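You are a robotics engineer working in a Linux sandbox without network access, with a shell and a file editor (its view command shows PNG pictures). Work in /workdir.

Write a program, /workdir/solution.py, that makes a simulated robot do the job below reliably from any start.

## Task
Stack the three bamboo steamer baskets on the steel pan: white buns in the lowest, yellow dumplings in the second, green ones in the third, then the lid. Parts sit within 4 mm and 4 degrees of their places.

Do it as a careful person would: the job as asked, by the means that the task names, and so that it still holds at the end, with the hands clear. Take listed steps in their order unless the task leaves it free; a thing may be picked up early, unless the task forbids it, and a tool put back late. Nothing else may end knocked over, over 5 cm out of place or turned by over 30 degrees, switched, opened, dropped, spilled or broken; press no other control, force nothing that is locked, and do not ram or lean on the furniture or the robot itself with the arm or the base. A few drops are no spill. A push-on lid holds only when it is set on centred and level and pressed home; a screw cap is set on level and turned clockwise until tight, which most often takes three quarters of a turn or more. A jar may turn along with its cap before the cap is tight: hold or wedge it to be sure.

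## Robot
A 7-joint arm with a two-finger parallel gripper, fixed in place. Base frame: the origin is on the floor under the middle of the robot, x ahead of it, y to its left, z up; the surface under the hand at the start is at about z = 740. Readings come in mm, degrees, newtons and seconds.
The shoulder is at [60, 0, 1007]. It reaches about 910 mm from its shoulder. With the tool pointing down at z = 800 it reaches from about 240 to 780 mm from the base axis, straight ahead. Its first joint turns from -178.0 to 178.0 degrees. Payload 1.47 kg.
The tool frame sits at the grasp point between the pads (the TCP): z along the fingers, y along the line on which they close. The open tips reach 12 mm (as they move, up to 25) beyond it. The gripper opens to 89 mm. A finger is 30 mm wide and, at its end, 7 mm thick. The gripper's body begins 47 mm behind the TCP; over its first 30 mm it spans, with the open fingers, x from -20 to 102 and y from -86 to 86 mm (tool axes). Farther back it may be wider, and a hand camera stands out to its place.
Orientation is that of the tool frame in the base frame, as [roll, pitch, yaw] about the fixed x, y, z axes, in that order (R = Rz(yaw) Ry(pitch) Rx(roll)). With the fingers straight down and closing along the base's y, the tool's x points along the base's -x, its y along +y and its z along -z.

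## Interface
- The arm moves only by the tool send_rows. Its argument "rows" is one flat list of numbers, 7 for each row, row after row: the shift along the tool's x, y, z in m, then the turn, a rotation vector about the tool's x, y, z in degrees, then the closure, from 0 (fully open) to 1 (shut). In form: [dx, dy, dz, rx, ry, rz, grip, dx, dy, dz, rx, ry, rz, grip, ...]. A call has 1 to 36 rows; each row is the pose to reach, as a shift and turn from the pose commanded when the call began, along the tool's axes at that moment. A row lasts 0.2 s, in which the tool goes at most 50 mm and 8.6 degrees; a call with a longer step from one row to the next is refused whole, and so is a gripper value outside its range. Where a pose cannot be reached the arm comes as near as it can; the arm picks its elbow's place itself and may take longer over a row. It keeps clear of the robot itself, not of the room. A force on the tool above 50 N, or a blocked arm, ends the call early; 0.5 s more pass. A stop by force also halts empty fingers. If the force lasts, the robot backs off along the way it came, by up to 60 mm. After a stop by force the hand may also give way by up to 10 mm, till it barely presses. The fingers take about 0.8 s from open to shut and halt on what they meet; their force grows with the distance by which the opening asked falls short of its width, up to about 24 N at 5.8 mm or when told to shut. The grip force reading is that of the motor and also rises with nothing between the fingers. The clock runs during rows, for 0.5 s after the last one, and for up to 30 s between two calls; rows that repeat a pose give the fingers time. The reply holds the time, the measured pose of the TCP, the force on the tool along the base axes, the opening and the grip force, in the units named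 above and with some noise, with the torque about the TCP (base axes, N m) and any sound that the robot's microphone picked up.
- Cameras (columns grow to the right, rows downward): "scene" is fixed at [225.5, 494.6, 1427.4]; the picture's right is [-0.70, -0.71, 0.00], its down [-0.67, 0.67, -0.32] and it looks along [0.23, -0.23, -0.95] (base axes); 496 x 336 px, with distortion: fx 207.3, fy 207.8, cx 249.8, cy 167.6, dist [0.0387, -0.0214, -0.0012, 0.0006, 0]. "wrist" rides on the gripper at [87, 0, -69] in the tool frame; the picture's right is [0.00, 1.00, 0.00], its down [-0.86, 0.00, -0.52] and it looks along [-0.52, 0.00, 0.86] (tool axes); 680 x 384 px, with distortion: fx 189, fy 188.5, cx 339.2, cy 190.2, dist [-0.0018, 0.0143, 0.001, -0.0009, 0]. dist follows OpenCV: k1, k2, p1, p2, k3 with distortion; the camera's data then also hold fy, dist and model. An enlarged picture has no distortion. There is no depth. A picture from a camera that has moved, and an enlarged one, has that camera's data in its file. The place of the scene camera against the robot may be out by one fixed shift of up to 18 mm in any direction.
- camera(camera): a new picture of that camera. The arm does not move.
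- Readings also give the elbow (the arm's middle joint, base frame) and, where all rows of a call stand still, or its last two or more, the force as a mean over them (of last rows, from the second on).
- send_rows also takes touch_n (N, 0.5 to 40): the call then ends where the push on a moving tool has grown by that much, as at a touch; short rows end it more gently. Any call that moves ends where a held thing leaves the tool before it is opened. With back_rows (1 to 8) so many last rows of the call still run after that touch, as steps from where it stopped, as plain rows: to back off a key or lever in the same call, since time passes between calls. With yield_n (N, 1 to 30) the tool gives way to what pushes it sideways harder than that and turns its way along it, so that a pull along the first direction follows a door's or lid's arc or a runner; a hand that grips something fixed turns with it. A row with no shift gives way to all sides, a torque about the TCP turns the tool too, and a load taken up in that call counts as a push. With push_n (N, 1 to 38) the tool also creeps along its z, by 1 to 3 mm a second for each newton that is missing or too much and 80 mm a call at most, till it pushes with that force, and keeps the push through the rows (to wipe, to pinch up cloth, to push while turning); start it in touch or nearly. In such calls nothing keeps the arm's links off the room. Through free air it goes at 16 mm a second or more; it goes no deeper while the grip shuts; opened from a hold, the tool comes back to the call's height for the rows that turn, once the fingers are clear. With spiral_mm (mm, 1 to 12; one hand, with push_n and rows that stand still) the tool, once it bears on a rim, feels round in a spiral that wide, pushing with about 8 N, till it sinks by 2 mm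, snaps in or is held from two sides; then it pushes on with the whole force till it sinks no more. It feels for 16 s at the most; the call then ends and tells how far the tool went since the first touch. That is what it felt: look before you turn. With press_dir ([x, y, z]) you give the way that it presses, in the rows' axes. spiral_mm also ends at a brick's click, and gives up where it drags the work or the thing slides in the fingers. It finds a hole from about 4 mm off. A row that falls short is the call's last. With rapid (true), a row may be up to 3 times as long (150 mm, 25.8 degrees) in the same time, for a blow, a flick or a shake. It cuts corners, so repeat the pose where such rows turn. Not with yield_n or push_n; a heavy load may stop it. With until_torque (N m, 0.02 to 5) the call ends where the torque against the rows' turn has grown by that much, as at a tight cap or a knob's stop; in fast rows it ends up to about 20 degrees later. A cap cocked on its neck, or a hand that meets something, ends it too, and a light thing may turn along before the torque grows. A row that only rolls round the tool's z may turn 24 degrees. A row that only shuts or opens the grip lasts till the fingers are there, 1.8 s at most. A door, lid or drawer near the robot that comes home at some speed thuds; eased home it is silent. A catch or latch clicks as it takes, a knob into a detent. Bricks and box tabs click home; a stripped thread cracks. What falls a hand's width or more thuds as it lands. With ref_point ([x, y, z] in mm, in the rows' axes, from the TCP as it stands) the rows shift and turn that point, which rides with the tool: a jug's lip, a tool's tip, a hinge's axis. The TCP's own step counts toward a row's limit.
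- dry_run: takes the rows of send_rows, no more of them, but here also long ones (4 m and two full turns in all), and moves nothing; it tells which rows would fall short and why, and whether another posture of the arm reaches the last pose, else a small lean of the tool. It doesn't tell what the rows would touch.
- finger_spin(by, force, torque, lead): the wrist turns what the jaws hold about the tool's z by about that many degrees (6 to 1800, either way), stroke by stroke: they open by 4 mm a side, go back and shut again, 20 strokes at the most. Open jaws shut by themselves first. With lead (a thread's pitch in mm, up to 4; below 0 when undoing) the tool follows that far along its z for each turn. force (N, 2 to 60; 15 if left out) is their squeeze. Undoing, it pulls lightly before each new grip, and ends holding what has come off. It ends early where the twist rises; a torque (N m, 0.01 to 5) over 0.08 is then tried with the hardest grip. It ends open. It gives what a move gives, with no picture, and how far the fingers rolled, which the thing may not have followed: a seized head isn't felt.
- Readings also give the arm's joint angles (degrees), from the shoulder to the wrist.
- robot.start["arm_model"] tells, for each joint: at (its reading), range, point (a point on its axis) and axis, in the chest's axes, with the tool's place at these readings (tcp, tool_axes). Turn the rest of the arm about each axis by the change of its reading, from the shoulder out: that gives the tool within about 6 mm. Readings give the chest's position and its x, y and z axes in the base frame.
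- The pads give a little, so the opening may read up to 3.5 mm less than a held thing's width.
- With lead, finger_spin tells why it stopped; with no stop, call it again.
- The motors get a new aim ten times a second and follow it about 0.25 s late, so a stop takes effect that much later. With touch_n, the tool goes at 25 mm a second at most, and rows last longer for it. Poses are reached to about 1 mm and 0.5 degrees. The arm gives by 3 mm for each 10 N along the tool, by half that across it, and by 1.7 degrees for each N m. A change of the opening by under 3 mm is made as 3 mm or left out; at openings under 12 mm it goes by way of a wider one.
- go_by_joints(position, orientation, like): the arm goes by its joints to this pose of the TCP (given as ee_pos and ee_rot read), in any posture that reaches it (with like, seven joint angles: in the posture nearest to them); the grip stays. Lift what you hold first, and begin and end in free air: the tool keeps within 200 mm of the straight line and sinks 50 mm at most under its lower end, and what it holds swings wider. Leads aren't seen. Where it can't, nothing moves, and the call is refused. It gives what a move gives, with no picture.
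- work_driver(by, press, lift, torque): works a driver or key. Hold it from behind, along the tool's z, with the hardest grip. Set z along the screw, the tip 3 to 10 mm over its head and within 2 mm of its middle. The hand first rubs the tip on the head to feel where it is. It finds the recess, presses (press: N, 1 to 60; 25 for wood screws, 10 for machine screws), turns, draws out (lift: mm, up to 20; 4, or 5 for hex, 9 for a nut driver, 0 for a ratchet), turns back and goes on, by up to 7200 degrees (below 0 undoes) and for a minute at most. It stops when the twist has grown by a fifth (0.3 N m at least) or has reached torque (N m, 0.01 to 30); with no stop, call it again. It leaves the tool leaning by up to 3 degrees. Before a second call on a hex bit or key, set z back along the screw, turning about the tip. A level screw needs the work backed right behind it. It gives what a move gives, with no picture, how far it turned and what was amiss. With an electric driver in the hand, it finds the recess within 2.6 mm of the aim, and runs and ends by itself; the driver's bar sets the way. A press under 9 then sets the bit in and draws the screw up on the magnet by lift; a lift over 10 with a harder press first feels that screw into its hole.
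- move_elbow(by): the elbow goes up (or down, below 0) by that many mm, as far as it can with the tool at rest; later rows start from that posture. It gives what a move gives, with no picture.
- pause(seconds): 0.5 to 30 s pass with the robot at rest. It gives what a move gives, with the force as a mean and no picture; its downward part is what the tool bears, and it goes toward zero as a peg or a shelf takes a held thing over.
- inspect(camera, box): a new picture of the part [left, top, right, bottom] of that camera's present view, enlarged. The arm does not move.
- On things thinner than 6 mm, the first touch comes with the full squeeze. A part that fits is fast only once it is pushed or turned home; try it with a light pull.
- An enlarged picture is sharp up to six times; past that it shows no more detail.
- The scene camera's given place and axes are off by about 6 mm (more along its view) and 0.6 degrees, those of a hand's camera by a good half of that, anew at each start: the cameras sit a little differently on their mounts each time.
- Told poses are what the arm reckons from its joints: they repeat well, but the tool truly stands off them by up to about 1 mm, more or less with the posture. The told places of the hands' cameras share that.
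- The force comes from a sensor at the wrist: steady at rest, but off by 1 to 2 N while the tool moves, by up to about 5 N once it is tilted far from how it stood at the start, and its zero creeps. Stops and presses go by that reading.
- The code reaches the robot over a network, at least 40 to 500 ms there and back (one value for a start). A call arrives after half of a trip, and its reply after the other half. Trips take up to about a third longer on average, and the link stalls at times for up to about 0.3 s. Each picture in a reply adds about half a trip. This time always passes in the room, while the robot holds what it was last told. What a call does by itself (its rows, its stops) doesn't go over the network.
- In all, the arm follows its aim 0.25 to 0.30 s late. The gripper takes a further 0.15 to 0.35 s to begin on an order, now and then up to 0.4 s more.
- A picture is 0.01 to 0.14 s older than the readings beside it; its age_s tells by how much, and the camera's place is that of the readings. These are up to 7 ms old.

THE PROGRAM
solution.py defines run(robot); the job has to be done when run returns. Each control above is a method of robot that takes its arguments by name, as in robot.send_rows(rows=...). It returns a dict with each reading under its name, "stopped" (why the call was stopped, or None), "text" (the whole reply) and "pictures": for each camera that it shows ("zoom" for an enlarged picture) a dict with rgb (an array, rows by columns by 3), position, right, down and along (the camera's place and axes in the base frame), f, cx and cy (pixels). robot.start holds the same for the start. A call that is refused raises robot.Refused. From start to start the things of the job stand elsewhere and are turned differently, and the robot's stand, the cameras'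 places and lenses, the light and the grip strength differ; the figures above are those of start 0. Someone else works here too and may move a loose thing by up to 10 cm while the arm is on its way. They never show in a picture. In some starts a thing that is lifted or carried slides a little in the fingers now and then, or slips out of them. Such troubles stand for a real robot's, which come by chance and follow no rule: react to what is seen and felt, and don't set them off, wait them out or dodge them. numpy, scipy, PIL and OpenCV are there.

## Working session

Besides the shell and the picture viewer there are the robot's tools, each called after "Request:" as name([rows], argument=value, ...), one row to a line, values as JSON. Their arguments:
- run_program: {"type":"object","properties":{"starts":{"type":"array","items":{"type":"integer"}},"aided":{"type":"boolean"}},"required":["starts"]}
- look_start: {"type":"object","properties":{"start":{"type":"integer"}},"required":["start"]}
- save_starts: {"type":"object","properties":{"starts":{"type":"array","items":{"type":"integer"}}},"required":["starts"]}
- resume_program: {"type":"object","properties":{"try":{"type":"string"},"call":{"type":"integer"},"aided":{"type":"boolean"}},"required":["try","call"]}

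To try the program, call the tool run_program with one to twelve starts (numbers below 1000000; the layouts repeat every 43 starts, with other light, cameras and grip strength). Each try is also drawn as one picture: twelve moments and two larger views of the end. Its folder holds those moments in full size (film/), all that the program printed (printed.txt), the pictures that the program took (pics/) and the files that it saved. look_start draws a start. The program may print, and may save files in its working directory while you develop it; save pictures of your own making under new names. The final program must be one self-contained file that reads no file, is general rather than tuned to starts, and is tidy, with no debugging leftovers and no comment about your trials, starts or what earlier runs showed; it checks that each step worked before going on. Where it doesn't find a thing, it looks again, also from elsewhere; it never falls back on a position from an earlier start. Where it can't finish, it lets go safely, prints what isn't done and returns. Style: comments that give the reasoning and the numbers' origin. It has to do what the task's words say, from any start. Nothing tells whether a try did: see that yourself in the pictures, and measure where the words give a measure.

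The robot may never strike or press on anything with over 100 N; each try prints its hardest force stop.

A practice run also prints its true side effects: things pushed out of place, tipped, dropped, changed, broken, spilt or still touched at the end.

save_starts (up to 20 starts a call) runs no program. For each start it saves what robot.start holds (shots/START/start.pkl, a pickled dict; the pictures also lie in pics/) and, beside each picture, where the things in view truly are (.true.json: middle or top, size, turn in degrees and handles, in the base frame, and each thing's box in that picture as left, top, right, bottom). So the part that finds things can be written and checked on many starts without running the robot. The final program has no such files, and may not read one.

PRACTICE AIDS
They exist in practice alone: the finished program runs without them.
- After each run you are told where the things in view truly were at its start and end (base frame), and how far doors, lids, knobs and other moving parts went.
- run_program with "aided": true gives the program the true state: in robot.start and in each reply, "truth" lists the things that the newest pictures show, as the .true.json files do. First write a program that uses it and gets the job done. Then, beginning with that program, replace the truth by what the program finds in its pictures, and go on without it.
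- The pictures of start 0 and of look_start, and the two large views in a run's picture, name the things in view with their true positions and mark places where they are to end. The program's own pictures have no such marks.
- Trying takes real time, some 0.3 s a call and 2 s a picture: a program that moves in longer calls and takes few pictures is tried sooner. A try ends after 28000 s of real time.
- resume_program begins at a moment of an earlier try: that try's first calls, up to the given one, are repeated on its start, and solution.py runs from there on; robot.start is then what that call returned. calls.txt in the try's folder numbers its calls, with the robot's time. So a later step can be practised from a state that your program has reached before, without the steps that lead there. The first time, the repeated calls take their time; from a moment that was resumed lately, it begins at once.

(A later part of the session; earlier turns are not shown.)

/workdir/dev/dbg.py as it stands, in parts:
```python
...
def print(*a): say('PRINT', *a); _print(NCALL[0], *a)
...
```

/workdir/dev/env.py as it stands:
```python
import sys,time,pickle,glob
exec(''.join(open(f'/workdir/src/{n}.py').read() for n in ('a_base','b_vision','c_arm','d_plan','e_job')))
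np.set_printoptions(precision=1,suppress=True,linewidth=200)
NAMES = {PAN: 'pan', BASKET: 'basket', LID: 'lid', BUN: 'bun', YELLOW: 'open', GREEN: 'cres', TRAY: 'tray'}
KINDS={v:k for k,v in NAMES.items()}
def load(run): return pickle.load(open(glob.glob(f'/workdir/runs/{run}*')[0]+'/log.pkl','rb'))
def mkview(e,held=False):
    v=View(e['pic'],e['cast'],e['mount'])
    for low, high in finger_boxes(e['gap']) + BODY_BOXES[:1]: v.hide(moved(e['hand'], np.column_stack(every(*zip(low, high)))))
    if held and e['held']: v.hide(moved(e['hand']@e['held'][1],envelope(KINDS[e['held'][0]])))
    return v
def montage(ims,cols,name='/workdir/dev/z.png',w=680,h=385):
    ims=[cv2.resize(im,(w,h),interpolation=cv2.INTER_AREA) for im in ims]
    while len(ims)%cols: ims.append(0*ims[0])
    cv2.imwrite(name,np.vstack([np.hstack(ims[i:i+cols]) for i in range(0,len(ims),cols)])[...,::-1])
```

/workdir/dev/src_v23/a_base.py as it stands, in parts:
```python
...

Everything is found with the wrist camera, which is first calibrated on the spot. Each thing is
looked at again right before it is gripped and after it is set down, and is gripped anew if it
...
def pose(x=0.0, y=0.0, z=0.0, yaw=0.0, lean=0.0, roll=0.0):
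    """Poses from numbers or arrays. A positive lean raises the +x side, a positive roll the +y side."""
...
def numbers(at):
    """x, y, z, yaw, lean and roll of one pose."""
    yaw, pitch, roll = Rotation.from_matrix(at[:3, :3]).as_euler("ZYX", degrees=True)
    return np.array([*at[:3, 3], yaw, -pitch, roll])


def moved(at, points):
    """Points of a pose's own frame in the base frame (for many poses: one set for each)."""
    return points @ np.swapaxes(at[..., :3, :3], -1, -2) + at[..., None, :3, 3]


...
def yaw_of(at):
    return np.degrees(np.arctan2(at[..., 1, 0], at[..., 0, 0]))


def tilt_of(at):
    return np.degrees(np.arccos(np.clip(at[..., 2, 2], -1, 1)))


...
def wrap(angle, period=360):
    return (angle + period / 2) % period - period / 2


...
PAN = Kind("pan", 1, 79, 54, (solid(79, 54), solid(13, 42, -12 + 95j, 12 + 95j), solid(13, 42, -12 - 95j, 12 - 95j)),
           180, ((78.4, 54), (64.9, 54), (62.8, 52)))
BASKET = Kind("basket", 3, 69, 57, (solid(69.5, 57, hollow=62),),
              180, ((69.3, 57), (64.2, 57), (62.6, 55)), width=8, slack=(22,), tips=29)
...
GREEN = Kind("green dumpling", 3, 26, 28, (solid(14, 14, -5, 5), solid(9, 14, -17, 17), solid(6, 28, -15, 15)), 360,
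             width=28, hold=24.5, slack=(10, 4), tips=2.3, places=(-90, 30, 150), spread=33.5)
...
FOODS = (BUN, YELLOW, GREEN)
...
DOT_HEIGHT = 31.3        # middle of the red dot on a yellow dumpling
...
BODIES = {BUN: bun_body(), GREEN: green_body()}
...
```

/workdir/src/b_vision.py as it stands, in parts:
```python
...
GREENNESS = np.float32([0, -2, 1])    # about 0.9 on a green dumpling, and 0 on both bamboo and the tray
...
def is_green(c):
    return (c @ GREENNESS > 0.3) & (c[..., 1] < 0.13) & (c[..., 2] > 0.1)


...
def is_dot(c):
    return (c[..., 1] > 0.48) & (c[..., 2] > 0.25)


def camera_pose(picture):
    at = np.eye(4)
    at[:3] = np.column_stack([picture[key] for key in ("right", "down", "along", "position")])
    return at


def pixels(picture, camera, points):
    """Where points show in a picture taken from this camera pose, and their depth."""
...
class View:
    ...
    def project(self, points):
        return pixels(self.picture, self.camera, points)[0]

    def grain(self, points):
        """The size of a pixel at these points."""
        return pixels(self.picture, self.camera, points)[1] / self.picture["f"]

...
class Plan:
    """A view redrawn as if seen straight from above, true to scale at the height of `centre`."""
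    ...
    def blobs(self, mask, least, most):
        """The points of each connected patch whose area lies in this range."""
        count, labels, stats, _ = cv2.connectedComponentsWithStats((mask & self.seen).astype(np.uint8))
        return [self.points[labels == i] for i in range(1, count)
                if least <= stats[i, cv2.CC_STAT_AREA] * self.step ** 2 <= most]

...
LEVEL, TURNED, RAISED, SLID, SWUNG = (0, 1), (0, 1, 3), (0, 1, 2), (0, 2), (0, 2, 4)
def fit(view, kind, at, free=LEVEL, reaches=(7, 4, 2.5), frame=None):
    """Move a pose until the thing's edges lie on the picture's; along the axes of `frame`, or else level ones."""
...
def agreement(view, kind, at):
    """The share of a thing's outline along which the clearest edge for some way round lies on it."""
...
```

View /workdir/dev/z.png

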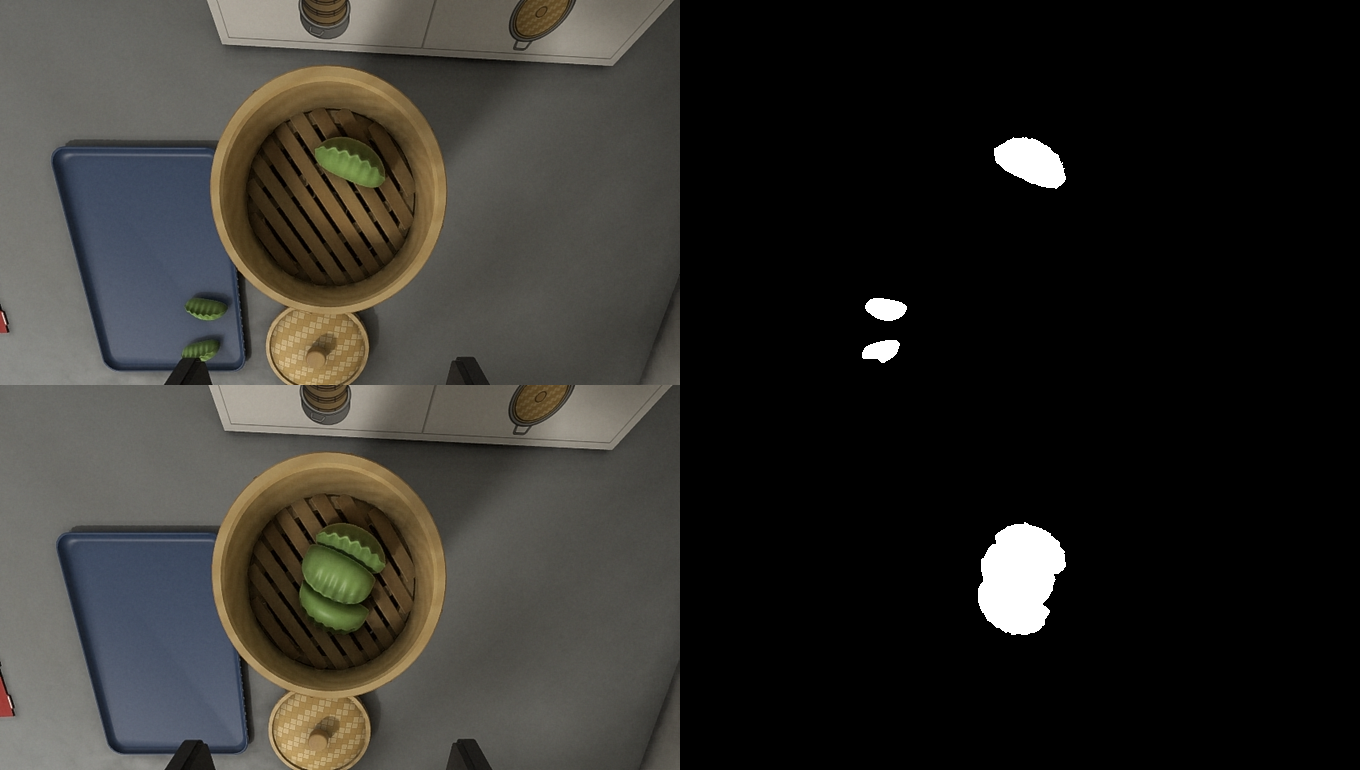

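```bash
cd /workdir && cat > dev/t16.py <<'E'
exec(open('dev/env.py').read())
np.set_printoptions(precision=2)
def masked(v,lo,hi):
    import copy
    w=copy.copy(v); g=np.clip((v.colours@GREENNESS-lo)/(hi-lo),0,1)*(v.colours[...,2]>0.0)
    w.colours=np.dstack([g,0*g,0*g]).astype(np.float32); return w
def iou(v,at):
    pts=v.project(moved(at,BODIES[GREEN])); m=np.zeros(v.clear.shape,np.uint8); cv2.fillConvexPoly(m,cv2.convexHull(pts.astype(np.int32)),1)
    g=is_green(v.colours); r=int(4/v.grain(at[:3,3]))+1; big=cv2.dilate(m,np.ones((2*r+1,)*2,np.uint8))>0; ok=v.clear>.5
    return (g&(m>0)&ok).sum()/max((((g&big)|(m>0))&ok).sum(),1)
R={}
for d in sorted(glob.glob('runs/02[12]_*')):
    L=pickle.load(open(d+'/log.pkl','rb'))
    for e in L:
        who=e['who'][-2]
        if who not in('review','take','notice_food') or not e['truth']: continue
        T=[t for t in e['truth'] if 'cres' in t['name'] and t['tilt']<3 and (t['centre'][2]>890)==(who=='review')]
        if who=='take': T=[t for t in T if np.linalg.norm(np.array(e['args'][0])-t['centre'])<8]
        if who=='notice_food' and (e['call']<40 or not any('basket' in t['name'] and t['centre'][2]>900 for t in e['truth'])): continue
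        if not T or any('lid' in t['name'] and t['centre'][2]>900 for t in e['truth']): continue
        v=mkview(e); off=np.zeros(3)
        if who=='review':
            b=max([t for t in e['truth'] if 'basket' in t['name']],key=lambda t:t['centre'][2]); a=pose(*b['centre'][:2],884); off=(fit(v,BASKET,a)-a)[:3,3]
        foot=895 if who=='review' else 744
        ms={'m.3':masked(v,.15,.45),'m.45':masked(v,.3,.6)}
        for t in T:
            a=pose(*(np.array(t['centre'][:2])+off[:2]),foot,t['yaw']); s=a@pose(1.5,-1.5,0,3)
            F={'edge':fit(v,GREEN,s,TURNED)}
            for k,m in ms.items(): F[k]=fit(m,GREEN,s,TURNED)
            F['both']=fit(v,GREEN,F['m.3'],TURNED,(1.5,1.2))
            for k,f in F.items():
                q=numbers(np.linalg.inv(a)@f); R.setdefault((who,k),[]).append([q[0],q[1],wrap(q[3],180),iou(v,f),agreement(ms['m.3'],GREEN,f)])
for k in sorted(R,key=str):
    a=np.array(R[k]); print(k,len(a),'mean',a.mean(0),'sd',a.std(0),'\n    min',a.min(0),'max',a.max(0))
E
python3 dev/t16.py
```

```text
('notice_food', 'both') 75 mean [-0.37  0.03  0.19  0.94  0.99] sd [1.13 0.89 0.66 0.01 0.02] 
    min [-3.21 -1.75 -1.77  0.93  0.93] max [1.66 1.59 1.59 0.96 1.  ]
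('notice_food', 'edge') 75 mean [-0.4   0.05  0.25  0.94  1.  ] sd [1.15 0.88 0.56 0.01 0.01] 
    min [-3.34 -1.85 -1.06  0.92  0.94] max [1.72 1.63 1.35 0.96 1.  ]
('notice_food', 'm.3') 75 mean [-0.36  0.04  0.12  0.94  0.99] sd [1.12 0.89 0.7  0.01 0.01] 
    min [-3.11 -1.74 -1.8   0.92  0.93] max [1.64 1.59 1.71 0.96 1.  ]
('notice_food', 'm.45') 75 mean [-0.49  0.06  0.18  0.94  0.99] sd [1.13 0.92 0.65 0.01 0.02] 
    min [-3.24 -1.72 -1.29  0.91  0.92] max [1.53 1.56 1.52 0.96 1.  ]
('review', 'both') 117 mean [-0.03  0.31 -0.01  0.91  0.85] sd [0.42 0.43 0.63 0.03 0.11] 
    min [-1.45 -0.73 -4.49  0.76  0.51] max [0.67 1.36 1.14 0.96 1.  ]
('review', 'edge') 117 mean [-0.05  0.27  0.09  0.91  0.84] sd [0.45 0.43 0.76 0.03 0.12] 
    min [-1.6  -0.7  -4.83  0.72  0.5 ] max [0.68 1.32 4.21 0.96 1.  ]
('review', 'm.3') 117 mean [-0.07  0.93 -0.18  0.93  0.9 ] sd [0.45 0.57 0.78 0.03 0.07] 
    min [-1.26 -0.6  -2.55  0.77  0.56] max [0.77 2.34 2.15 0.97 1.  ]
('review', 'm.45') 117 mean [-0.03  1.15 -0.38  0.93  0.87] sd [0.47 0.46 0.84 0.03 0.07] 
    min [-1.31  0.06 -3.35  0.79  0.53] max [0.89 2.3  1.58 0.97 1.  ]
('take', 'both') 37 mean [-0.17  0.25 -0.11  0.96  0.99] sd [1.29 0.93 0.56 0.01 0.02] 
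    min [-3.81 -1.51 -1.06  0.93  0.89] max [1.84 1.71 1.06 0.97 1.  ]
('take', 'edge') 37 mean [-0.16  0.25 -0.11  0.96  0.99] sd [1.31 0.92 0.57 0.01 0.01] 
    min [-3.89 -1.5  -1.04  0.93  0.94] max [1.83 1.71 1.06 0.97 1.  ]
('take', 'm.3') 37 mean [-0.13  0.22 -0.16  0.96  0.99] sd [1.27 0.92 0.57 0.01 0.01] 
    min [-3.7  -1.56 -1.07  0.93  0.94] max [1.83 1.69 0.86 0.97 1.  ]
('take', 'm.45') 37 mean [-0.15  0.2  -0.21  0.96  0.99] sd [1.23 0.92 0.58 0.01 0.01] 
    min [-3.7  -1.61 -1.23  0.93  0.93] max [1.71 1.62 0.77 0.97 1.  ]
```

```bash
cd /workdir && grep -h -E "\((26.8|31.8|41.8), 9, 0\)" runs/038*/trace.txt | cut -c1-900; ls runs | tail -30; for r in runs/03[0-7]*; do grep -h -E "^[a-z ]+\((26\.[3-9]|27|3[12]\.|4[123]\.)" $r/trace.txt | cut -c1-330; done
```

```text
white bun (41.8, 9, 0) events 2 of 4: 31.0s,42.5/0.6>42.5/0.8 [up [ 0.  0. 10.] tilt 0>0] *49.6s,!42.1/0.8>42.1/0.6 59.1s,42.5/0.9>42.1/0.7 *68.2s,!49.3/1.1>42.5/0.9
yellow dumpling (31.8, 9, 0) events 0 of 12: 27.5s,32.0/0.7>32.0/0.4 [up [ 0.  0. 10.] tilt 0>0] 46.2s,32.4/0.8>32.4/1.1 53.7s,32.0/0.4>32.0/0.3 61.6s,32.0/0.8>32.0/0.8 69.2s,32.4/0.8>32.4/0.9 77.0s,31.7/0.7>31.7/0.9 [up [ 0. -1. 10.] tilt 0>0] 95.1s,32.0/1.2>32.0/1.2 102.6s,32.4/0.7>32.4/0.9 110.3s,32.4/0.7>32.4/0.3 118.2s,31.7/1.1>31.7/0.8 125.7s,32.0/0.5>32.0/1.0 133.4s,32.4/0.4>32.4/0.1
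green dumpling (26.8, 9, 0) events 0 of 12: 34.5s,27.4/0.5>27.4/0.2 [up [ 0.  1. 10.] tilt 1>1] 53.0s,27.7/0.2>27.7/0.2 60.6s,26.6/0.6>26.6/0.3 68.3s,26.6/0.8>26.6/0.8 75.9s,27.4/0.3>27.4/0.4 83.5s,27.4/0.2>27.4/0.2 [up [0. 0. 9.] tilt 0>0] 101.7s,27.4/0.3>27.4/0.6 109.8s,27.4/0.2>27.7/0.2 117.5s,26.6/1.0>26.6/0.8 125.1s,26.6/0.5>26.6/0.3 132.7s,27.4/0.5>27.4/0.3 140.7s,27.4/0.2>27.4/0.2
white bun (41.8, 9, 0) events 2 of 5: 27.7s,41.7/1.2>41.1/0.7 [up [ 0. -1. 10.] tilt 0>0] 42.7s,41.7/1.9>41.1/1.2 *49.8s,!42.0/0.4>42.0/0.3 58.0s,41.7/0.9>41.1/1.2 *65.2s,!42.3/0.6>42.3/0.4
yellow dumpling (31.8, 9, 0) events 0 of 12: 24.7s,32.5/0.7>32.5/0.2 [up [ 0.  0. 10.] tilt 0>0] 40.2s,32.5/0.8>32.5/0.5 46.5s,31.6/1.0>31.6/0.3 52.8s,32.0/0.4>32.0/0.7 59.1s,32.5/0.8>32.5/0.8 65.4s,32.5/1.0>32.8/0.6 [up [ 0.  1. 10.] tilt 0>0] 80.5s,31.6/1.3>32.0/0.8 86.8s,32.0/0.7>32.0/0.5 93.1s,32.5/1.0>32.5/0.4 99.6s,31.6/1.1>31.6/0.5 105.9s,32.0/1.1>32.0/0.8 112.2s,32.5/0.8>32.5/0.6
green dumpling (26.8, 9, 0) events 0 of 12: 32.8s,27.5/0.1>27.5/1.3 [up [ 0.  0. 10.] tilt 0>0] 47.8s,26.9/0.3>26.9/0.6 54.2s,26.9/0.5>26.9/0.3 60.5s,27.2/0.8>27.2/0.4 66.8s,27.2/0.6>27.2/0.0 73.3s,27.2/0.1>27.2/0.5 [up [ 0.  0. 10.] tilt 0>0] 88.5s,27.2/0.2>27.2/0.7 95.0s,27.2/0.3>27.2/0.4 101.3s,27.5/0.0>27.5/0.1 107.6s,26.9/0.5>26.9/0.1 114.0s,26.9/0.8>26.9/0.4 120.3s,27.2/0.4>27.2/0.4
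023_start5
023_start8
024_start1
024_start4
024_start5
024_start9
025_start5
026_start5
027_start5
028_start5
029_start5
030_start5
031_start4
031_start5
032_start4
032_start5
032_start9
033_start4
033_start5
033_start9
034_start4
034_start5
034_start9
035_start4
035_start9
036_start4
036_start9
037_start5
038_start4
038_start9
yellow dumpling (31.4, 9) events 0 of 12: 32.4/0.4>32.4/0.6 31.7/1.2>31.7/0.5 32.0/0.7>32.0/0.5 32.4/0.7>32.4/0.9 31.7/1.1>31.7/1.1 32.0/0.9>32.0/1.0 32.0/1.1>32.0/1.0 31.7/1.0>31.7/0.7 31.7/0.4>31.7/1.0 32.0/0.3>32.0/0.5 31.7/0.6>31.7/0.6 31.7/0.9>31.7/0.5
yellow dumpling (27.4, 9) events 0 of 12: 28.4/3.3>28.4/3.1 28.4/2.3>28.4/3.1 28.4/2.4>28.4/2.7 28.4/2.5>28.4/1.9 28.4/2.6>28.4/2.8 28.4/2.2>28.4/2.8 28.4/2.6>28.4/2.6 28.4/2.5>28.4/2.7 28.4/2.7>28.4/2.8 28.4/2.8>28.4/3.0 28.4/3.0>28.4/3.3 28.4/2.5>28.4/2.7
yellow dumpling (31.4, 9) events 1 of 2: 31.6/0.8>31.6/1.5 *1.8s !36.5/2.0>31.9/0.5
yellow dumpling (27.4, 9) events 1 of 12: 28.4/3.2>28.4/3.0 28.7/3.0>28.7/3.0 28.7/3.2>28.7/2.6 28.7/2.5>28.7/2.6 28.4/3.7>28.4/2.9 28.7/3.1>28.7/3.0 28.7/2.7>28.7/3.0 28.7/3.0>28.7/2.6 28.7/2.5>28.7/2.8 28.7/1.9>28.7/2.9 29.3/2.6>28.7/2.8 *2.2s 28.4/3.1>!28.1/0.1
yellow dumpling (31.4, 9) events 1 of 5: 31.6/0.6>31.6/0.7 30.4/1.2>30.4/1.8 31.3/1.2>31.6/0.5 31.6/0.8>31.6/1.1 *2.2s !31.3/0.0>31.3/0.1
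yellow dumpling (27.4, 9) events 1 of 3: 26.9/5.5>26.9/6.8 28.4/3.0>28.7/3.0 *2.5s !28.1/0.8>28.1/0.4
yellow dumpling (27.4, 9, 1, 1.4) events 1 of 4: 2.0s,28.4/2.5>28.8/2.4 1.8s,28.4/2.4>28.4/2.6 1.8s,28.4/2.8>28.4/2.4 *2.5s,30.2/4.3>29.2/1.1
yellow dumpling (27.4, 9, 1, 1.4) events 1 of 1: *2.5s,30.4/1.6>!28.7/0.1grep: runs/032_start4/trace.txt: No such file or directory
grep: runs/032_start5/trace.txt: No such file or directory
grep: runs/032_start9/trace.txt: No such file or directory
grep: runs/033_start4/trace.txt: No such file or directory
grep: runs/033_start5/trace.txt: No such file or directory
grep: runs/033_start9/trace.txt: No such file or directory
grep: runs/037_start5/trace.txt: No such file or directory
```

```bash
cd /workdir && cat > dev/t17.py <<'E'
exec(open('dev/env.py').read())
for d in sorted(glob.glob('runs/02[12]_*')):
    L=pickle.load(open(d+'/log.pkl','rb')); out={}
    for e in L:
        if e['who'][-2]!='review' or not e['truth']: continue
        pan=[t for t in e['truth'] if 'pan' in t['name']]
        if pan: P=np.array(pan[0]['centre'])
        T=[t for t in e['truth'] if any(n in t['name'] for n in('pan','basket','lid')) and np.linalg.norm(np.array(t['centre'][:2])-P[:2])<20]
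        t=max(T,key=lambda t:t['centre'][2]); k=[KINDS[n] for n in('pan','basket','lid') if n in t['name']][0]
        foot=740+(0 if k is PAN else 46+49*round((t['centre'][2]-k.height/2-786)/49)); v=mkview(e); a=pose(*t['centre'][:2],foot)
        f=fit(v,k,fit(v,k,a),RAISED,(4,2.5)); out.setdefault(foot,[]).append((f-a)[2,3])
    print(d[5:],'  '.join('%d: %.1f±%.1f'%(k,np.mean(x),np.std(x)) for k,x in sorted(out.items())))
E
python3 dev/t17.py; cat dev/t12.py
```

```text
021_start15 740: 0.5±0.0  786: 1.1±0.2  835: 1.0±0.1  884: 0.9±0.1  933: 0.1±0.0
021_start18 740: 0.2±0.0  786: 0.5±0.1  835: 0.5±0.1  884: 0.3±0.1  933: -0.4±0.0
021_start21 740: 1.3±0.0  786: 1.8±0.7  835: 1.5±0.3  884: 1.5±0.1  933: 0.6±0.0
021_start33 740: 1.5±0.0  786: 1.7±0.1  835: 1.7±0.1  884: 1.8±0.0  933: 0.6±0.0
021_start6 740: 0.6±0.1  786: 1.3±0.1  835: 1.1±0.1
021_start9 740: 1.7±0.0  786: 1.8±0.2  835: 1.8±0.1
022_start1 740: 2.6±0.0  786: 2.9±0.1  835: 2.7±0.1  884: 2.5±0.1  933: 1.6±0.0
022_start10 740: 1.3±0.0  786: 1.5±0.1  835: 1.3±0.1  884: 1.0±0.1  933: -0.1±0.0
022_start2 740: 1.1±0.0  786: 1.3±0.1  835: 1.0±0.1  884: 0.6±0.2  933: -0.2±0.0
022_start4 740: 0.9±0.0  786: 1.0±0.1  835: 0.6±0.1  884: 0.3±0.1  933: -1.0±0.0
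022_start5 740: 1.5±0.0  786: 1.8±0.1  835: 1.4±0.1  884: 1.1±0.2  933: 0.0±0.0
022_start6 740: 1.6±0.0  786: 1.6±0.1  835: 1.4±0.1  884: 1.1±0.0  933: -0.3±0.0
022_start8 740: 0.7±0.0  786: 1.0±0.1  835: 0.9±0.2  884: 0.8±0.2
022_start9 740: 2.3±0.0  786: 2.2±0.2  835: 2.0±0.1  884: 1.7±0.1
exec(open('dev/env.py').read())
L=load('022_start1/../022_start1'); ims=[]
for e in L:
    if e['call'] not in (203,215,227): continue
    kind=BASKET; v=mkview(e); hand=e['hand']; at=hand@e['held'][1]
    t=min([t for t in e['truth'] if 'basket' in t['name']],key=lambda t:np.linalg.norm(at[:3,3]+(0,0,28)-t['centre']))
    print(e['call'],'nominal',numbers(e['held'][1]),'truth in hand',numbers(np.linalg.inv(hand)@pose(*(np.array(t['centre'])-(0,0,28.5)),t['yaw'])),t['tilt'],'agree %.2f'%agreement(v,kind,at))
    for name,free in (('slid',SLID),('swung',SWUNG),('xyz',(0,1,2)),('xyzl',(0,1,2,4,5))):
        for reaches in ((7,4,2.5),(3,2)):
            f=fit(v,kind,at,free,reaches,frame=hand); print('   ',name,reaches,numbers(np.linalg.inv(hand)@f),'agree %.2f'%agreement(v,kind,f))
    im=e['pic']['rgb'].copy(); own,_=outline(v,kind,at)
    im=cv2.resize(im,None,fx=2,fy=2,interpolation=cv2.INTER_CUBIC)
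    for p in v.project(moved(at,own.reshape(-1,3))): cv2.circle(im,tuple((2*p+.5).astype(int)),1,(255,0,0),-1)
    ims.append(im)
montage(ims[:2],1,w=1360,h=768)
```

```bash
cd /workdir && cat > dev/t18.py <<'E'
exec(open('dev/env.py').read())
np.set_printoptions(precision=2)
def solve(sightings,dots,extra,sd=(0.4,3,0.25,0.5,0.3),dz=0):
    def misses(x):
        mount, shifts = pose(*x[:6]), x[7:7 + 2 * len(dots)].reshape(-1, 2)
        points = dots + np.column_stack([shifts, np.full(len(dots), x[6]+dz)])
        out = []
        for picture, which, seen in sightings:
            expected, depth = pixels(picture, camera_pose(picture) @ mount, points[which])
            out.append((expected - seen) * depth[:, None] / picture["f"])
        ex=[((camera_pose(p)@mount@q)[2]-740)/sd[4] for p,q in extra]
        return np.r_[np.vstack(out).ravel() / sd[0], x[:3] / sd[1], x[3:6] / sd[2], x[6] / sd[3],ex]
    s=least_squares(misses, np.zeros(7 + 2 * len(dots)), loss="soft_l1", f_scale=2); return pose(*s.x[:6]),s.x[6]
ALL={}
for d in sorted(glob.glob('runs/02[12]_*')):
    L=pickle.load(open(d+'/log.pkl','rb'))
    C=[e for e in L if e['who'][-2]=='calibrate'][:5]
    dots=np.array([[*t['centre'][:2],744+DOT_HEIGHT] for t in C[1]['truth'] if 'open' in t['name']]); middle=dots.mean(0); S=[]
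    for e in C:
        view=mkview(e); plan = Plan(view, middle, 160, 0.5)
        found = np.array([blob.mean(0) for blob in plan.blobs(is_dot(plan.colours), 15, 110)]).reshape(-1, 3)
        which, match = np.nonzero(np.linalg.norm(dots[:, None] - found, axis=2) < 20); S.append((view.picture, which, view.project(found[match])))
    e=[e for e in L if e['who'][-2]=='fetch'][0]; v=mkview(e); t=[t for t in e['truth'] if 'pan' in t['name']][0]
    f=fit(v,PAN,fit(v,PAN,pose(*t['centre'][:2],740)),RAISED,(4,2.5)); extra=[(e['pic'],np.linalg.inv(v.camera)@f[:,3])]
    M={'old':(e['mount'],0),'new':solve(S,dots,extra),'free':solve(S,dots,extra,(0.4,3,0.25,3,0.2))}
    line=d[5:]+' panbias %.1f'%(f[2,3]-740)
    for name,(m,z) in M.items():
        E=[]
        for e in L:
            if e['who'][-2]!='take' or not e['truth']: continue
            T=[t for t in e['truth'] if np.linalg.norm(np.array(e['args'][0])-t['centre'])<8 and t['centre'][2]<765 and t['tilt']<3]
            if not T: continue
            t=T[0]; k=[KINDS[n] for n in KINDS if n in t['name'].replace('crescent','cres')]
            if not k or k[0] not in FOODS: continue
            k=k[0]; v=mkview({**e,'mount':m}); a=pose(*t['centre'][:2],744,t['yaw']); g=fit(v,k,a,TURNED if k is GREEN else LEVEL)
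            E.append([*((g-a)[:3,3]@pose(yaw=yaw_of(e['hand']))[:3,:2]),FOODS.index(k)])
        E=np.array(E); ALL.setdefault(name,[]).append(E); line+=' | %s z%.1f x %.1f±%.1f y %.1f±%.1f'%(name,z,E[:,0].mean(),E[:,0].std(),E[:,1].mean(),E[:,1].std())
    print(line)
for n,E in ALL.items():
    E=np.vstack(E); print(n,[(E[E[:,2]==k,:2].mean(0),E[E[:,2]==k,:2].std(0)) for k in range(3)])
E
python3 dev/t18.py
```

```text
021_start15 panbias 0.2 | old z0.0 x -0.7±0.6 y -0.2±0.5 | new z0.1 x -0.7±0.6 y -0.2±0.5 | free z0.5 x -0.9±0.7 y -0.2±0.5
021_start18 panbias 0.0 | old z0.0 x -0.1±0.8 y 0.2±0.7 | new z0.2 x -0.1±0.8 y 0.2±0.7 | free z1.1 x -0.5±0.8 y 0.2±0.7
021_start21 panbias 1.5 | old z0.0 x -0.4±0.8 y -0.4±0.8 | new z0.4 x -0.3±0.8 y -0.5±0.8 | free z2.1 x -1.1±0.8 y -0.5±0.8
021_start33 panbias 1.0 | old z0.0 x -0.2±0.8 y 0.0±0.7 | new z0.4 x -0.2±0.8 y 0.0±0.7 | free z1.9 x -0.9±0.9 y 0.0±0.7
021_start6 panbias 0.7 | old z0.0 x 0.1±0.6 y -0.9±0.6 | new z0.1 x 0.2±0.6 y -0.9±0.6 | free z0.7 x -0.1±0.6 y -0.9±0.6
021_start9 panbias 1.1 | old z0.0 x -1.5±0.7 y -0.2±1.3 | new z0.1 x -1.3±0.7 y -0.2±1.3 | free z0.5 x -1.5±0.7 y -0.2±1.3
022_start1 panbias 1.7 | old z0.0 x -1.2±1.7 y 1.1±1.3 | new z0.5 x -1.1±1.8 y 1.1±1.4 | free z2.4 x -2.0±1.8 y 1.1±1.4
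022_start10 panbias 0.3 | old z0.0 x -0.2±0.5 y 0.0±1.1 | new z0.1 x -0.2±0.5 y -0.0±1.1 | free z0.5 x -0.4±0.5 y -0.0±1.1
022_start2 panbias 0.2 | old z0.0 x -0.1±0.4 y -0.5±0.9 | new z0.1 x -0.0±0.4 y -0.6±0.9 | free z0.7 x -0.3±0.4 y -0.6±0.9
022_start4 panbias -0.2 | old z0.0 x -0.4±0.5 y -0.7±0.6 | new z-0.1 x -0.4±0.5 y -0.7±0.6 | free z-0.6 x -0.2±0.5 y -0.7±0.6
022_start5 panbias 0.9 | old z0.0 x -1.8±1.1 y 0.1±1.5 | new z0.1 x -1.7±1.1 y 0.1±1.5 | free z0.7 x -2.0±1.1 y 0.1±1.5
022_start6 panbias 0.6 | old z0.0 x -0.1±0.8 y -1.0±0.8 | new z0.2 x -0.0±0.9 y -1.0±0.8 | free z1.1 x -0.4±0.9 y -1.0±0.8
022_start8 panbias -0.1 | old z0.0 x -1.0±0.9 y -0.4±1.1 | new z0.1 x -1.0±0.9 y -0.4±1.1 | free z0.3 x -1.1±0.9 y -0.4±1.1
022_start9 panbias 1.0 | old z0.0 x -0.6±0.9 y 0.3±1.3 | new z-0.0 x -0.5±0.8 y 0.3±1.3 | free z-0.1 x -0.5±0.8 y 0.3±1.3
old [(array([-0.43, -0.27]), array([0.9 , 1.07])), (array([-0.59, -0.28]), array([1.03, 1.19])), (array([-0.71,  0.03]), array([1.11, 0.96]))]
new [(array([-0.37, -0.28]), array([0.9 , 1.07])), (array([-0.5 , -0.29]), array([1.01, 1.2 ])), (array([-0.7 ,  0.02]), array([1.11, 0.96]))]
free [(array([-0.68, -0.28]), array([0.98, 1.08])), (array([-0.82, -0.3 ]), array([0.98, 1.2 ])), (array([-1.03,  0.01]), array([1.2 , 0.96]))]
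```

```bash
cd /workdir && cat > dev/t19.py <<'E'
exec(open('dev/env.py').read())
# how held things truly sit in the hand, against what was assumed before the look
for d in sorted(sum([glob.glob(f'runs/{a}*') for a in sys.argv[1:]],[])):
    L=pickle.load(open(d+'/log.pkl','rb')); out=[]
    for e in L:
        if e['who'][-2]!='check_hold' or not e['truth']: continue
        k=KINDS[e['held'][0]]; at=e['hand']@e['held'][1]; c=moved(at,np.array([[0,0,k.height/2]]))[0]
        T=[t for t in e['truth'] if e['held'][0] in t['name']]
        if not T: continue
        t=min(T,key=lambda t:np.linalg.norm(c-t['centre'])); dlt=(t['centre']-c)@e['hand'][:3,:3]
        if np.abs(dlt).max()>3 or abs(t['tilt']-tilt_of(at))>3: out.append('%d %s %s tilt %s/%.0f yaw %.0f'%(e['call'],e['held'][0],dlt,t['tilt'],tilt_of(at),wrap(t['yaw']-yaw_of(at),k.period) if k.period else 0))
    print(d[5:],*out,sep='\n   ')
E
python3 dev/t19.py 01 020 021 022 2>&1 | tail -70
```

```text
010_start17
Traceback (most recent call last):
  File "/workdir/dev/t19.py", line 6, in <module>
    if e['who'][-2]!='check_hold' or not e['truth']: continue
       ~^^^^^^^
TypeError: tuple indices must be integers or slices, not str
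```

```bash
cd /workdir && python3 dev/t19.py 019 020 021 022 2>&1 | tail -70; grep -h -i -E "left the|leaves|slip|thud" runs/0{1,2}*/trace.txt runs/0{1,2}*/calls.txt 2>/dev/null | cut -c1-220 | head -20
```

```text
Traceback (most recent call last):
  File "/workdir/dev/t19.py", line 6, in <module>
    if e['who'][-2]!='check_hold' or not e['truth']: continue
       ~^^^^^^^
TypeError: list indices must be integers or slices, not str
88 STOP stopped in row 2: the held thing left the tool; the commanded pose is now the measured one [0.0, -0.2, 0.0] 42.2
126 STOP stopped in row 2: the held thing left the tool; the commanded pose is now the measured one [0.0, -0.1, -0.4] 28.9
159 STOP stopped in row 2: the held thing left the tool; the commanded pose is now the measured one [0.2, -0.1, -0.3] 28.6
258 STOP stopped in row 2: the held thing left the tool; the commanded pose is now the measured one [0.5, 0.0, -0.2] 24.5
138 STOP stopped in row 2: the held thing left the tool; the commanded pose is now the measured one [-0.1, -0.1, 0.1] 30.4
155 STOP stopped in row 2: the held thing left the tool; the commanded pose is now the measured one [-0.1, -0.1, 0.2] 30.8
172 STOP stopped in row 2: the held thing left the tool; the commanded pose is now the measured one [-0.4, -0.5, 0.1] 30.8
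142 STOP stopped in row 2: the held thing left the tool; the commanded pose is now the measured one [-0.7, 0.4, -0.4] 30.4
172 STOP stopped in row 2: the held thing left the tool; the commanded pose is now the measured one [-0.3, 0.6, -0.4] 30.8
66 STOP stopped in row 2: the held thing left the tool; the commanded pose is now the measured one [-0.4, -0.1, 0.1] 41.6
153 STOP stopped in row 2: the held thing left the tool; the commanded pose is now the measured one [-0.4, -0.1, 0.2] 30.4
50 STOP stopped in row 2: the held thing left the tool; the commanded pose is now the measured one [0.3, -0.1, 0.5] 41.2
68 STOP stopped in row 5: the held thing left the tool; the commanded pose is now the measured one [0.5, 0.0, 0.7] 48.3
68 PRINT white bun: stopped in row 5: the held thing left the tool; the commanded pose is now the measured one; trying again
82 STOP stopped in row 1: the held thing left the tool; the commanded pose is now the measured one [-0.2, 0.1, 0.2] 42.0
168 STOP stopped in row 2: the held thing left the tool; the commanded pose is now the measured one [-0.2, 0.2, 0.7] 30.9
64 STOP stopped in row 2: the held thing left the tool; the commanded pose is now the measured one [0.1, -0.1, 0.6] 40.8
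82 STOP stopped in row 6: the held thing left the tool; the commanded pose is now the measured one [0.1, 0.0, 0.3] 39.9
82 PRINT white bun: stopped in row 6: the held thing left the tool; the commanded pose is now the measured one; trying again
111 STOP stopped in row 2: the held thing left the tool; the commanded pose is now the measured one [-0.3, 0.0, 1.3] 40.8
```

```bash
cd /workdir && python3 dev/t19.py 021 022 2>&1 | tail -70
```

```text
021_start15
021_start18
021_start21
021_start33
021_start6
021_start9
022_start1
022_start10
022_start2
022_start4
022_start5
022_start6
022_start8
022_start9
```

```bash
cd /workdir && sed -i 's/np.abs(dlt).max()>3 or/np.abs(dlt).max()>2.2 or/' dev/t19.py && python3 dev/t19.py 021 022 2>&1 | tail -70; python3 dev/t12.py | head -30; grep -n "^20[0-9]\|^21[0-9]\|^22[0-9]" runs/022_start1/trace.txt | cut -c1-200
```

```text
021_start15
021_start18
021_start21
021_start33
021_start6
021_start9
022_start1
022_start10
022_start2
022_start4
022_start5
022_start6
022_start8
022_start9
203 nominal [ -0.   65.3 -53.7 -10.   -0.    0. ] truth in hand [  1.5  64.1 -56.3  -9.    0.2   0. ] 0 agree 0.67
    slid (7, 4, 2.5) [  0.7  65.3 -53.7 -10.   -0.    0. ] agree 0.86
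    slid (3, 2) [  0.7  65.3 -53.7 -10.   -0.    0. ] agree 0.84
    swung (7, 4, 2.5) [  0.6  65.3 -54.  -10.    0.5   0.1] agree 0.89
    swung (3, 2) [  0.6  65.3 -54.  -10.    0.5   0.1] agree 0.89
    xyz (7, 4, 2.5) [ -0.2  67.1 -55.  -10.   -0.    0. ] agree 0.91
    xyz (3, 2) [ -0.1  66.9 -54.9 -10.   -0.    0. ] agree 0.91
    xyzl (7, 4, 2.5) [ -3.1  72.7 -57.6 -10.   -1.   -0.6] agree 0.81
    xyzl (3, 2) [  0.2  66.  -54.4 -10.    0.3  -0. ] agree 0.90
215 nominal [   0.1  -65.3  -54.  -110.    -0.     0. ] truth in hand [  -1.8  -66.   -59.6 -105.     0.     0.2] 0 agree 0.35
    slid (7, 4, 2.5) [   4.8  -65.3  -53.  -110.    -0.     0. ] agree 0.72
    slid (3, 2) [   1.9  -65.3  -53.6 -110.    -0.     0. ] agree 0.53
    swung (7, 4, 2.5) [   4.9  -65.3  -53.  -110.     0.1   -0.2] agree 0.71
    swung (3, 2) [   2.   -65.3  -53.4 -110.    -0.1    0.4] agree 0.54
    xyz (7, 4, 2.5) [   4.   -62.5  -52.1 -110.    -0.     0. ] agree 0.70
    xyz (3, 2) [   0.5  -68.3  -54.8 -110.    -0.     0. ] agree 0.60
    xyzl (7, 4, 2.5) [   7.5  -57.7  -48.6 -110.    -1.4    1.6] agree 0.83
    xyzl (3, 2) [  -1.2  -70.9  -57.1 -110.     0.8   -1.7] agree 0.45
227 nominal [  -0.2  -65.3  -53.4 -120.    -0.     0. ] truth in hand [  -0.4  -65.   -56.5 -117.4    0.1   -0. ] 0 agree 0.19
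    slid (7, 4, 2.5) [   2.   -65.3  -55.3 -120.    -0.     0. ] agree 0.92
    slid (3, 2) [  -2.3  -65.3  -53.7 -120.    -0.     0. ] agree 0.32
    swung (7, 4, 2.5) [   2.   -65.3  -54.8 -120.     0.3   -0.6] agree 0.96
    swung (3, 2) [  -2.3  -65.3  -53.8 -120.    -0.     0. ] agree 0.30
    xyz (7, 4, 2.5) [   2.9  -63.5  -53.9 -120.    -0.     0. ] agree 0.99
    xyz (3, 2) [  -2.4  -65.6  -54.  -120.    -0.     0. ] agree 0.31
    xyzl (7, 4, 2.5) [   2.5  -64.2  -54.2 -120.     0.1   -0.3] agree 0.97
    xyzl (3, 2) [  -4.7  -77.5  -59.5 -120.     1.4   -4.9] agree 0.50
102:200   down short -0.0  [-0.4, 0.1, 0.0] [490.1 465.4 891.2   4.1  -0.   -0.2] tw -43 st 574 xy 0.1
103:201 took basket [490.2 465.3 891.4   4.1  -0.   -0.2] tw -43 st 574 gap 6.9 F 27.6
104:203 hold 6.9 27.6 err [-0.7  1.1  2.6] yaw -1.0 tilt 0.2/0
105:204   offset [-0.8  1.6  0. ] raised [-0.5  0.6  2.1]
106:206   down short 2.9 touch [-0.3, 0.1, 0.1] [489.1 464.3 891.6   3.    0.2   0.2] tw -44 st 570 xy 0.1
107:210 review basket top err [-0.5  1.5  0.5] yaw -0.3 tilt 0.0/0 
109:212   down short 0.2  [-0.3, -0.3, -0.1] [421.6 515.6 891.4 104.    0.1   0.1] tw 49 st 569 xy 0.3
110:213 took basket [422.2 515.4 891.7 103.7  -0.    0. ] tw 49 st 569 gap 7.5 F 27.7
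111:215 hold 7.2 27.6 err [-2.1  6.4  6.6] yaw -5.0 tilt 0.2/0
112:216   offset [-0.3  1.5  0. ] raised [-1.6  1.5  2.6]
113:218   down short 6.9 touch [-0.5, 0.0, 0.3] [424.2 509.9 894.9 102.9  -0.1   0.1] tw 48 st 568 xy 0.2
114:222 review basket top err [-1.5  3.5  0.5] yaw -1.3 tilt 0.0/0 
116:224   down short -0.2  [-0.2, 0.1, 0.0] [430.  494.4 891.  118.2   0.1  -0.1] tw 65 st 557 xy 0.3
117:225 took basket [430.1 494.5 891.1 118.1   0.1  -0.1] tw 65 st 557 gap 7.2 F 27.6
118:227 hold 7.2 27.7 err [-0.6  2.3  1.2] yaw -2.6 tilt 0.1/0
119:228   offset [ 0.5 -1.5  0. ] raised [-0.9 -1.7  2.6]
```

```bash
cd /workdir && sed -i "s/e\['who'\]\[-2\]!='check_hold'/e['who'][-1]!='check_hold'/; s/max()>2.2 or/max()>3 or/" dev/t19.py && python3 dev/t19.py 021 022 2>&1 | tail -70
```

```text
021_start15
021_start18
   176 open [ 44.4 -23.9 -60.4] tilt 0/0 yaw 0
   189 open [ 45.5 -23.4 -61. ] tilt 0/0 yaw 0
021_start21
021_start33
021_start6
021_start9
022_start1
   57 basket [ 0.3 -1.  -3.2] tilt 0/0 yaw 1
   215 basket [-1.9 -0.6 -5.6] tilt 0/0 yaw 5
   227 basket [-0.2  0.3 -3.1] tilt 0/0 yaw 3
   339 basket [-1.4  0.1 -3.1] tilt 0/0 yaw 2
   363 basket [ 1.1 -1.3 -3.1] tilt 0/0 yaw 1
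   452 cres [ 3.3 -0.2  0.3] tilt 9/9 yaw 0
022_start10
022_start2
   167 open [ 31.5 -32.2 -65.1] tilt 0/0 yaw 0
022_start4
   274 cres [ -1.8  11.8 -64.9] tilt 1/4 yaw 3
   282 cres [  1.4 -13.3 -63.7] tilt 1/4 yaw 3
022_start5
   54 bun [3.  0.1 0.2] tilt 0/0 yaw 0
   256 cres [-0.8 -1.5 -2.2] tilt 5/0 yaw 3
   269 cres [ -9.8 -16.2 -63.9] tilt 1/4 yaw 7
   277 cres [ 10.1  18.2 -63.9] tilt 1/4 yaw 9
   285 cres [  8.9  20.8 -63.2] tilt 1/4 yaw 12
022_start6
022_start8
   225 cres [ -0.    0.4 -18.6] tilt 0/0 yaw -0
022_start9
```

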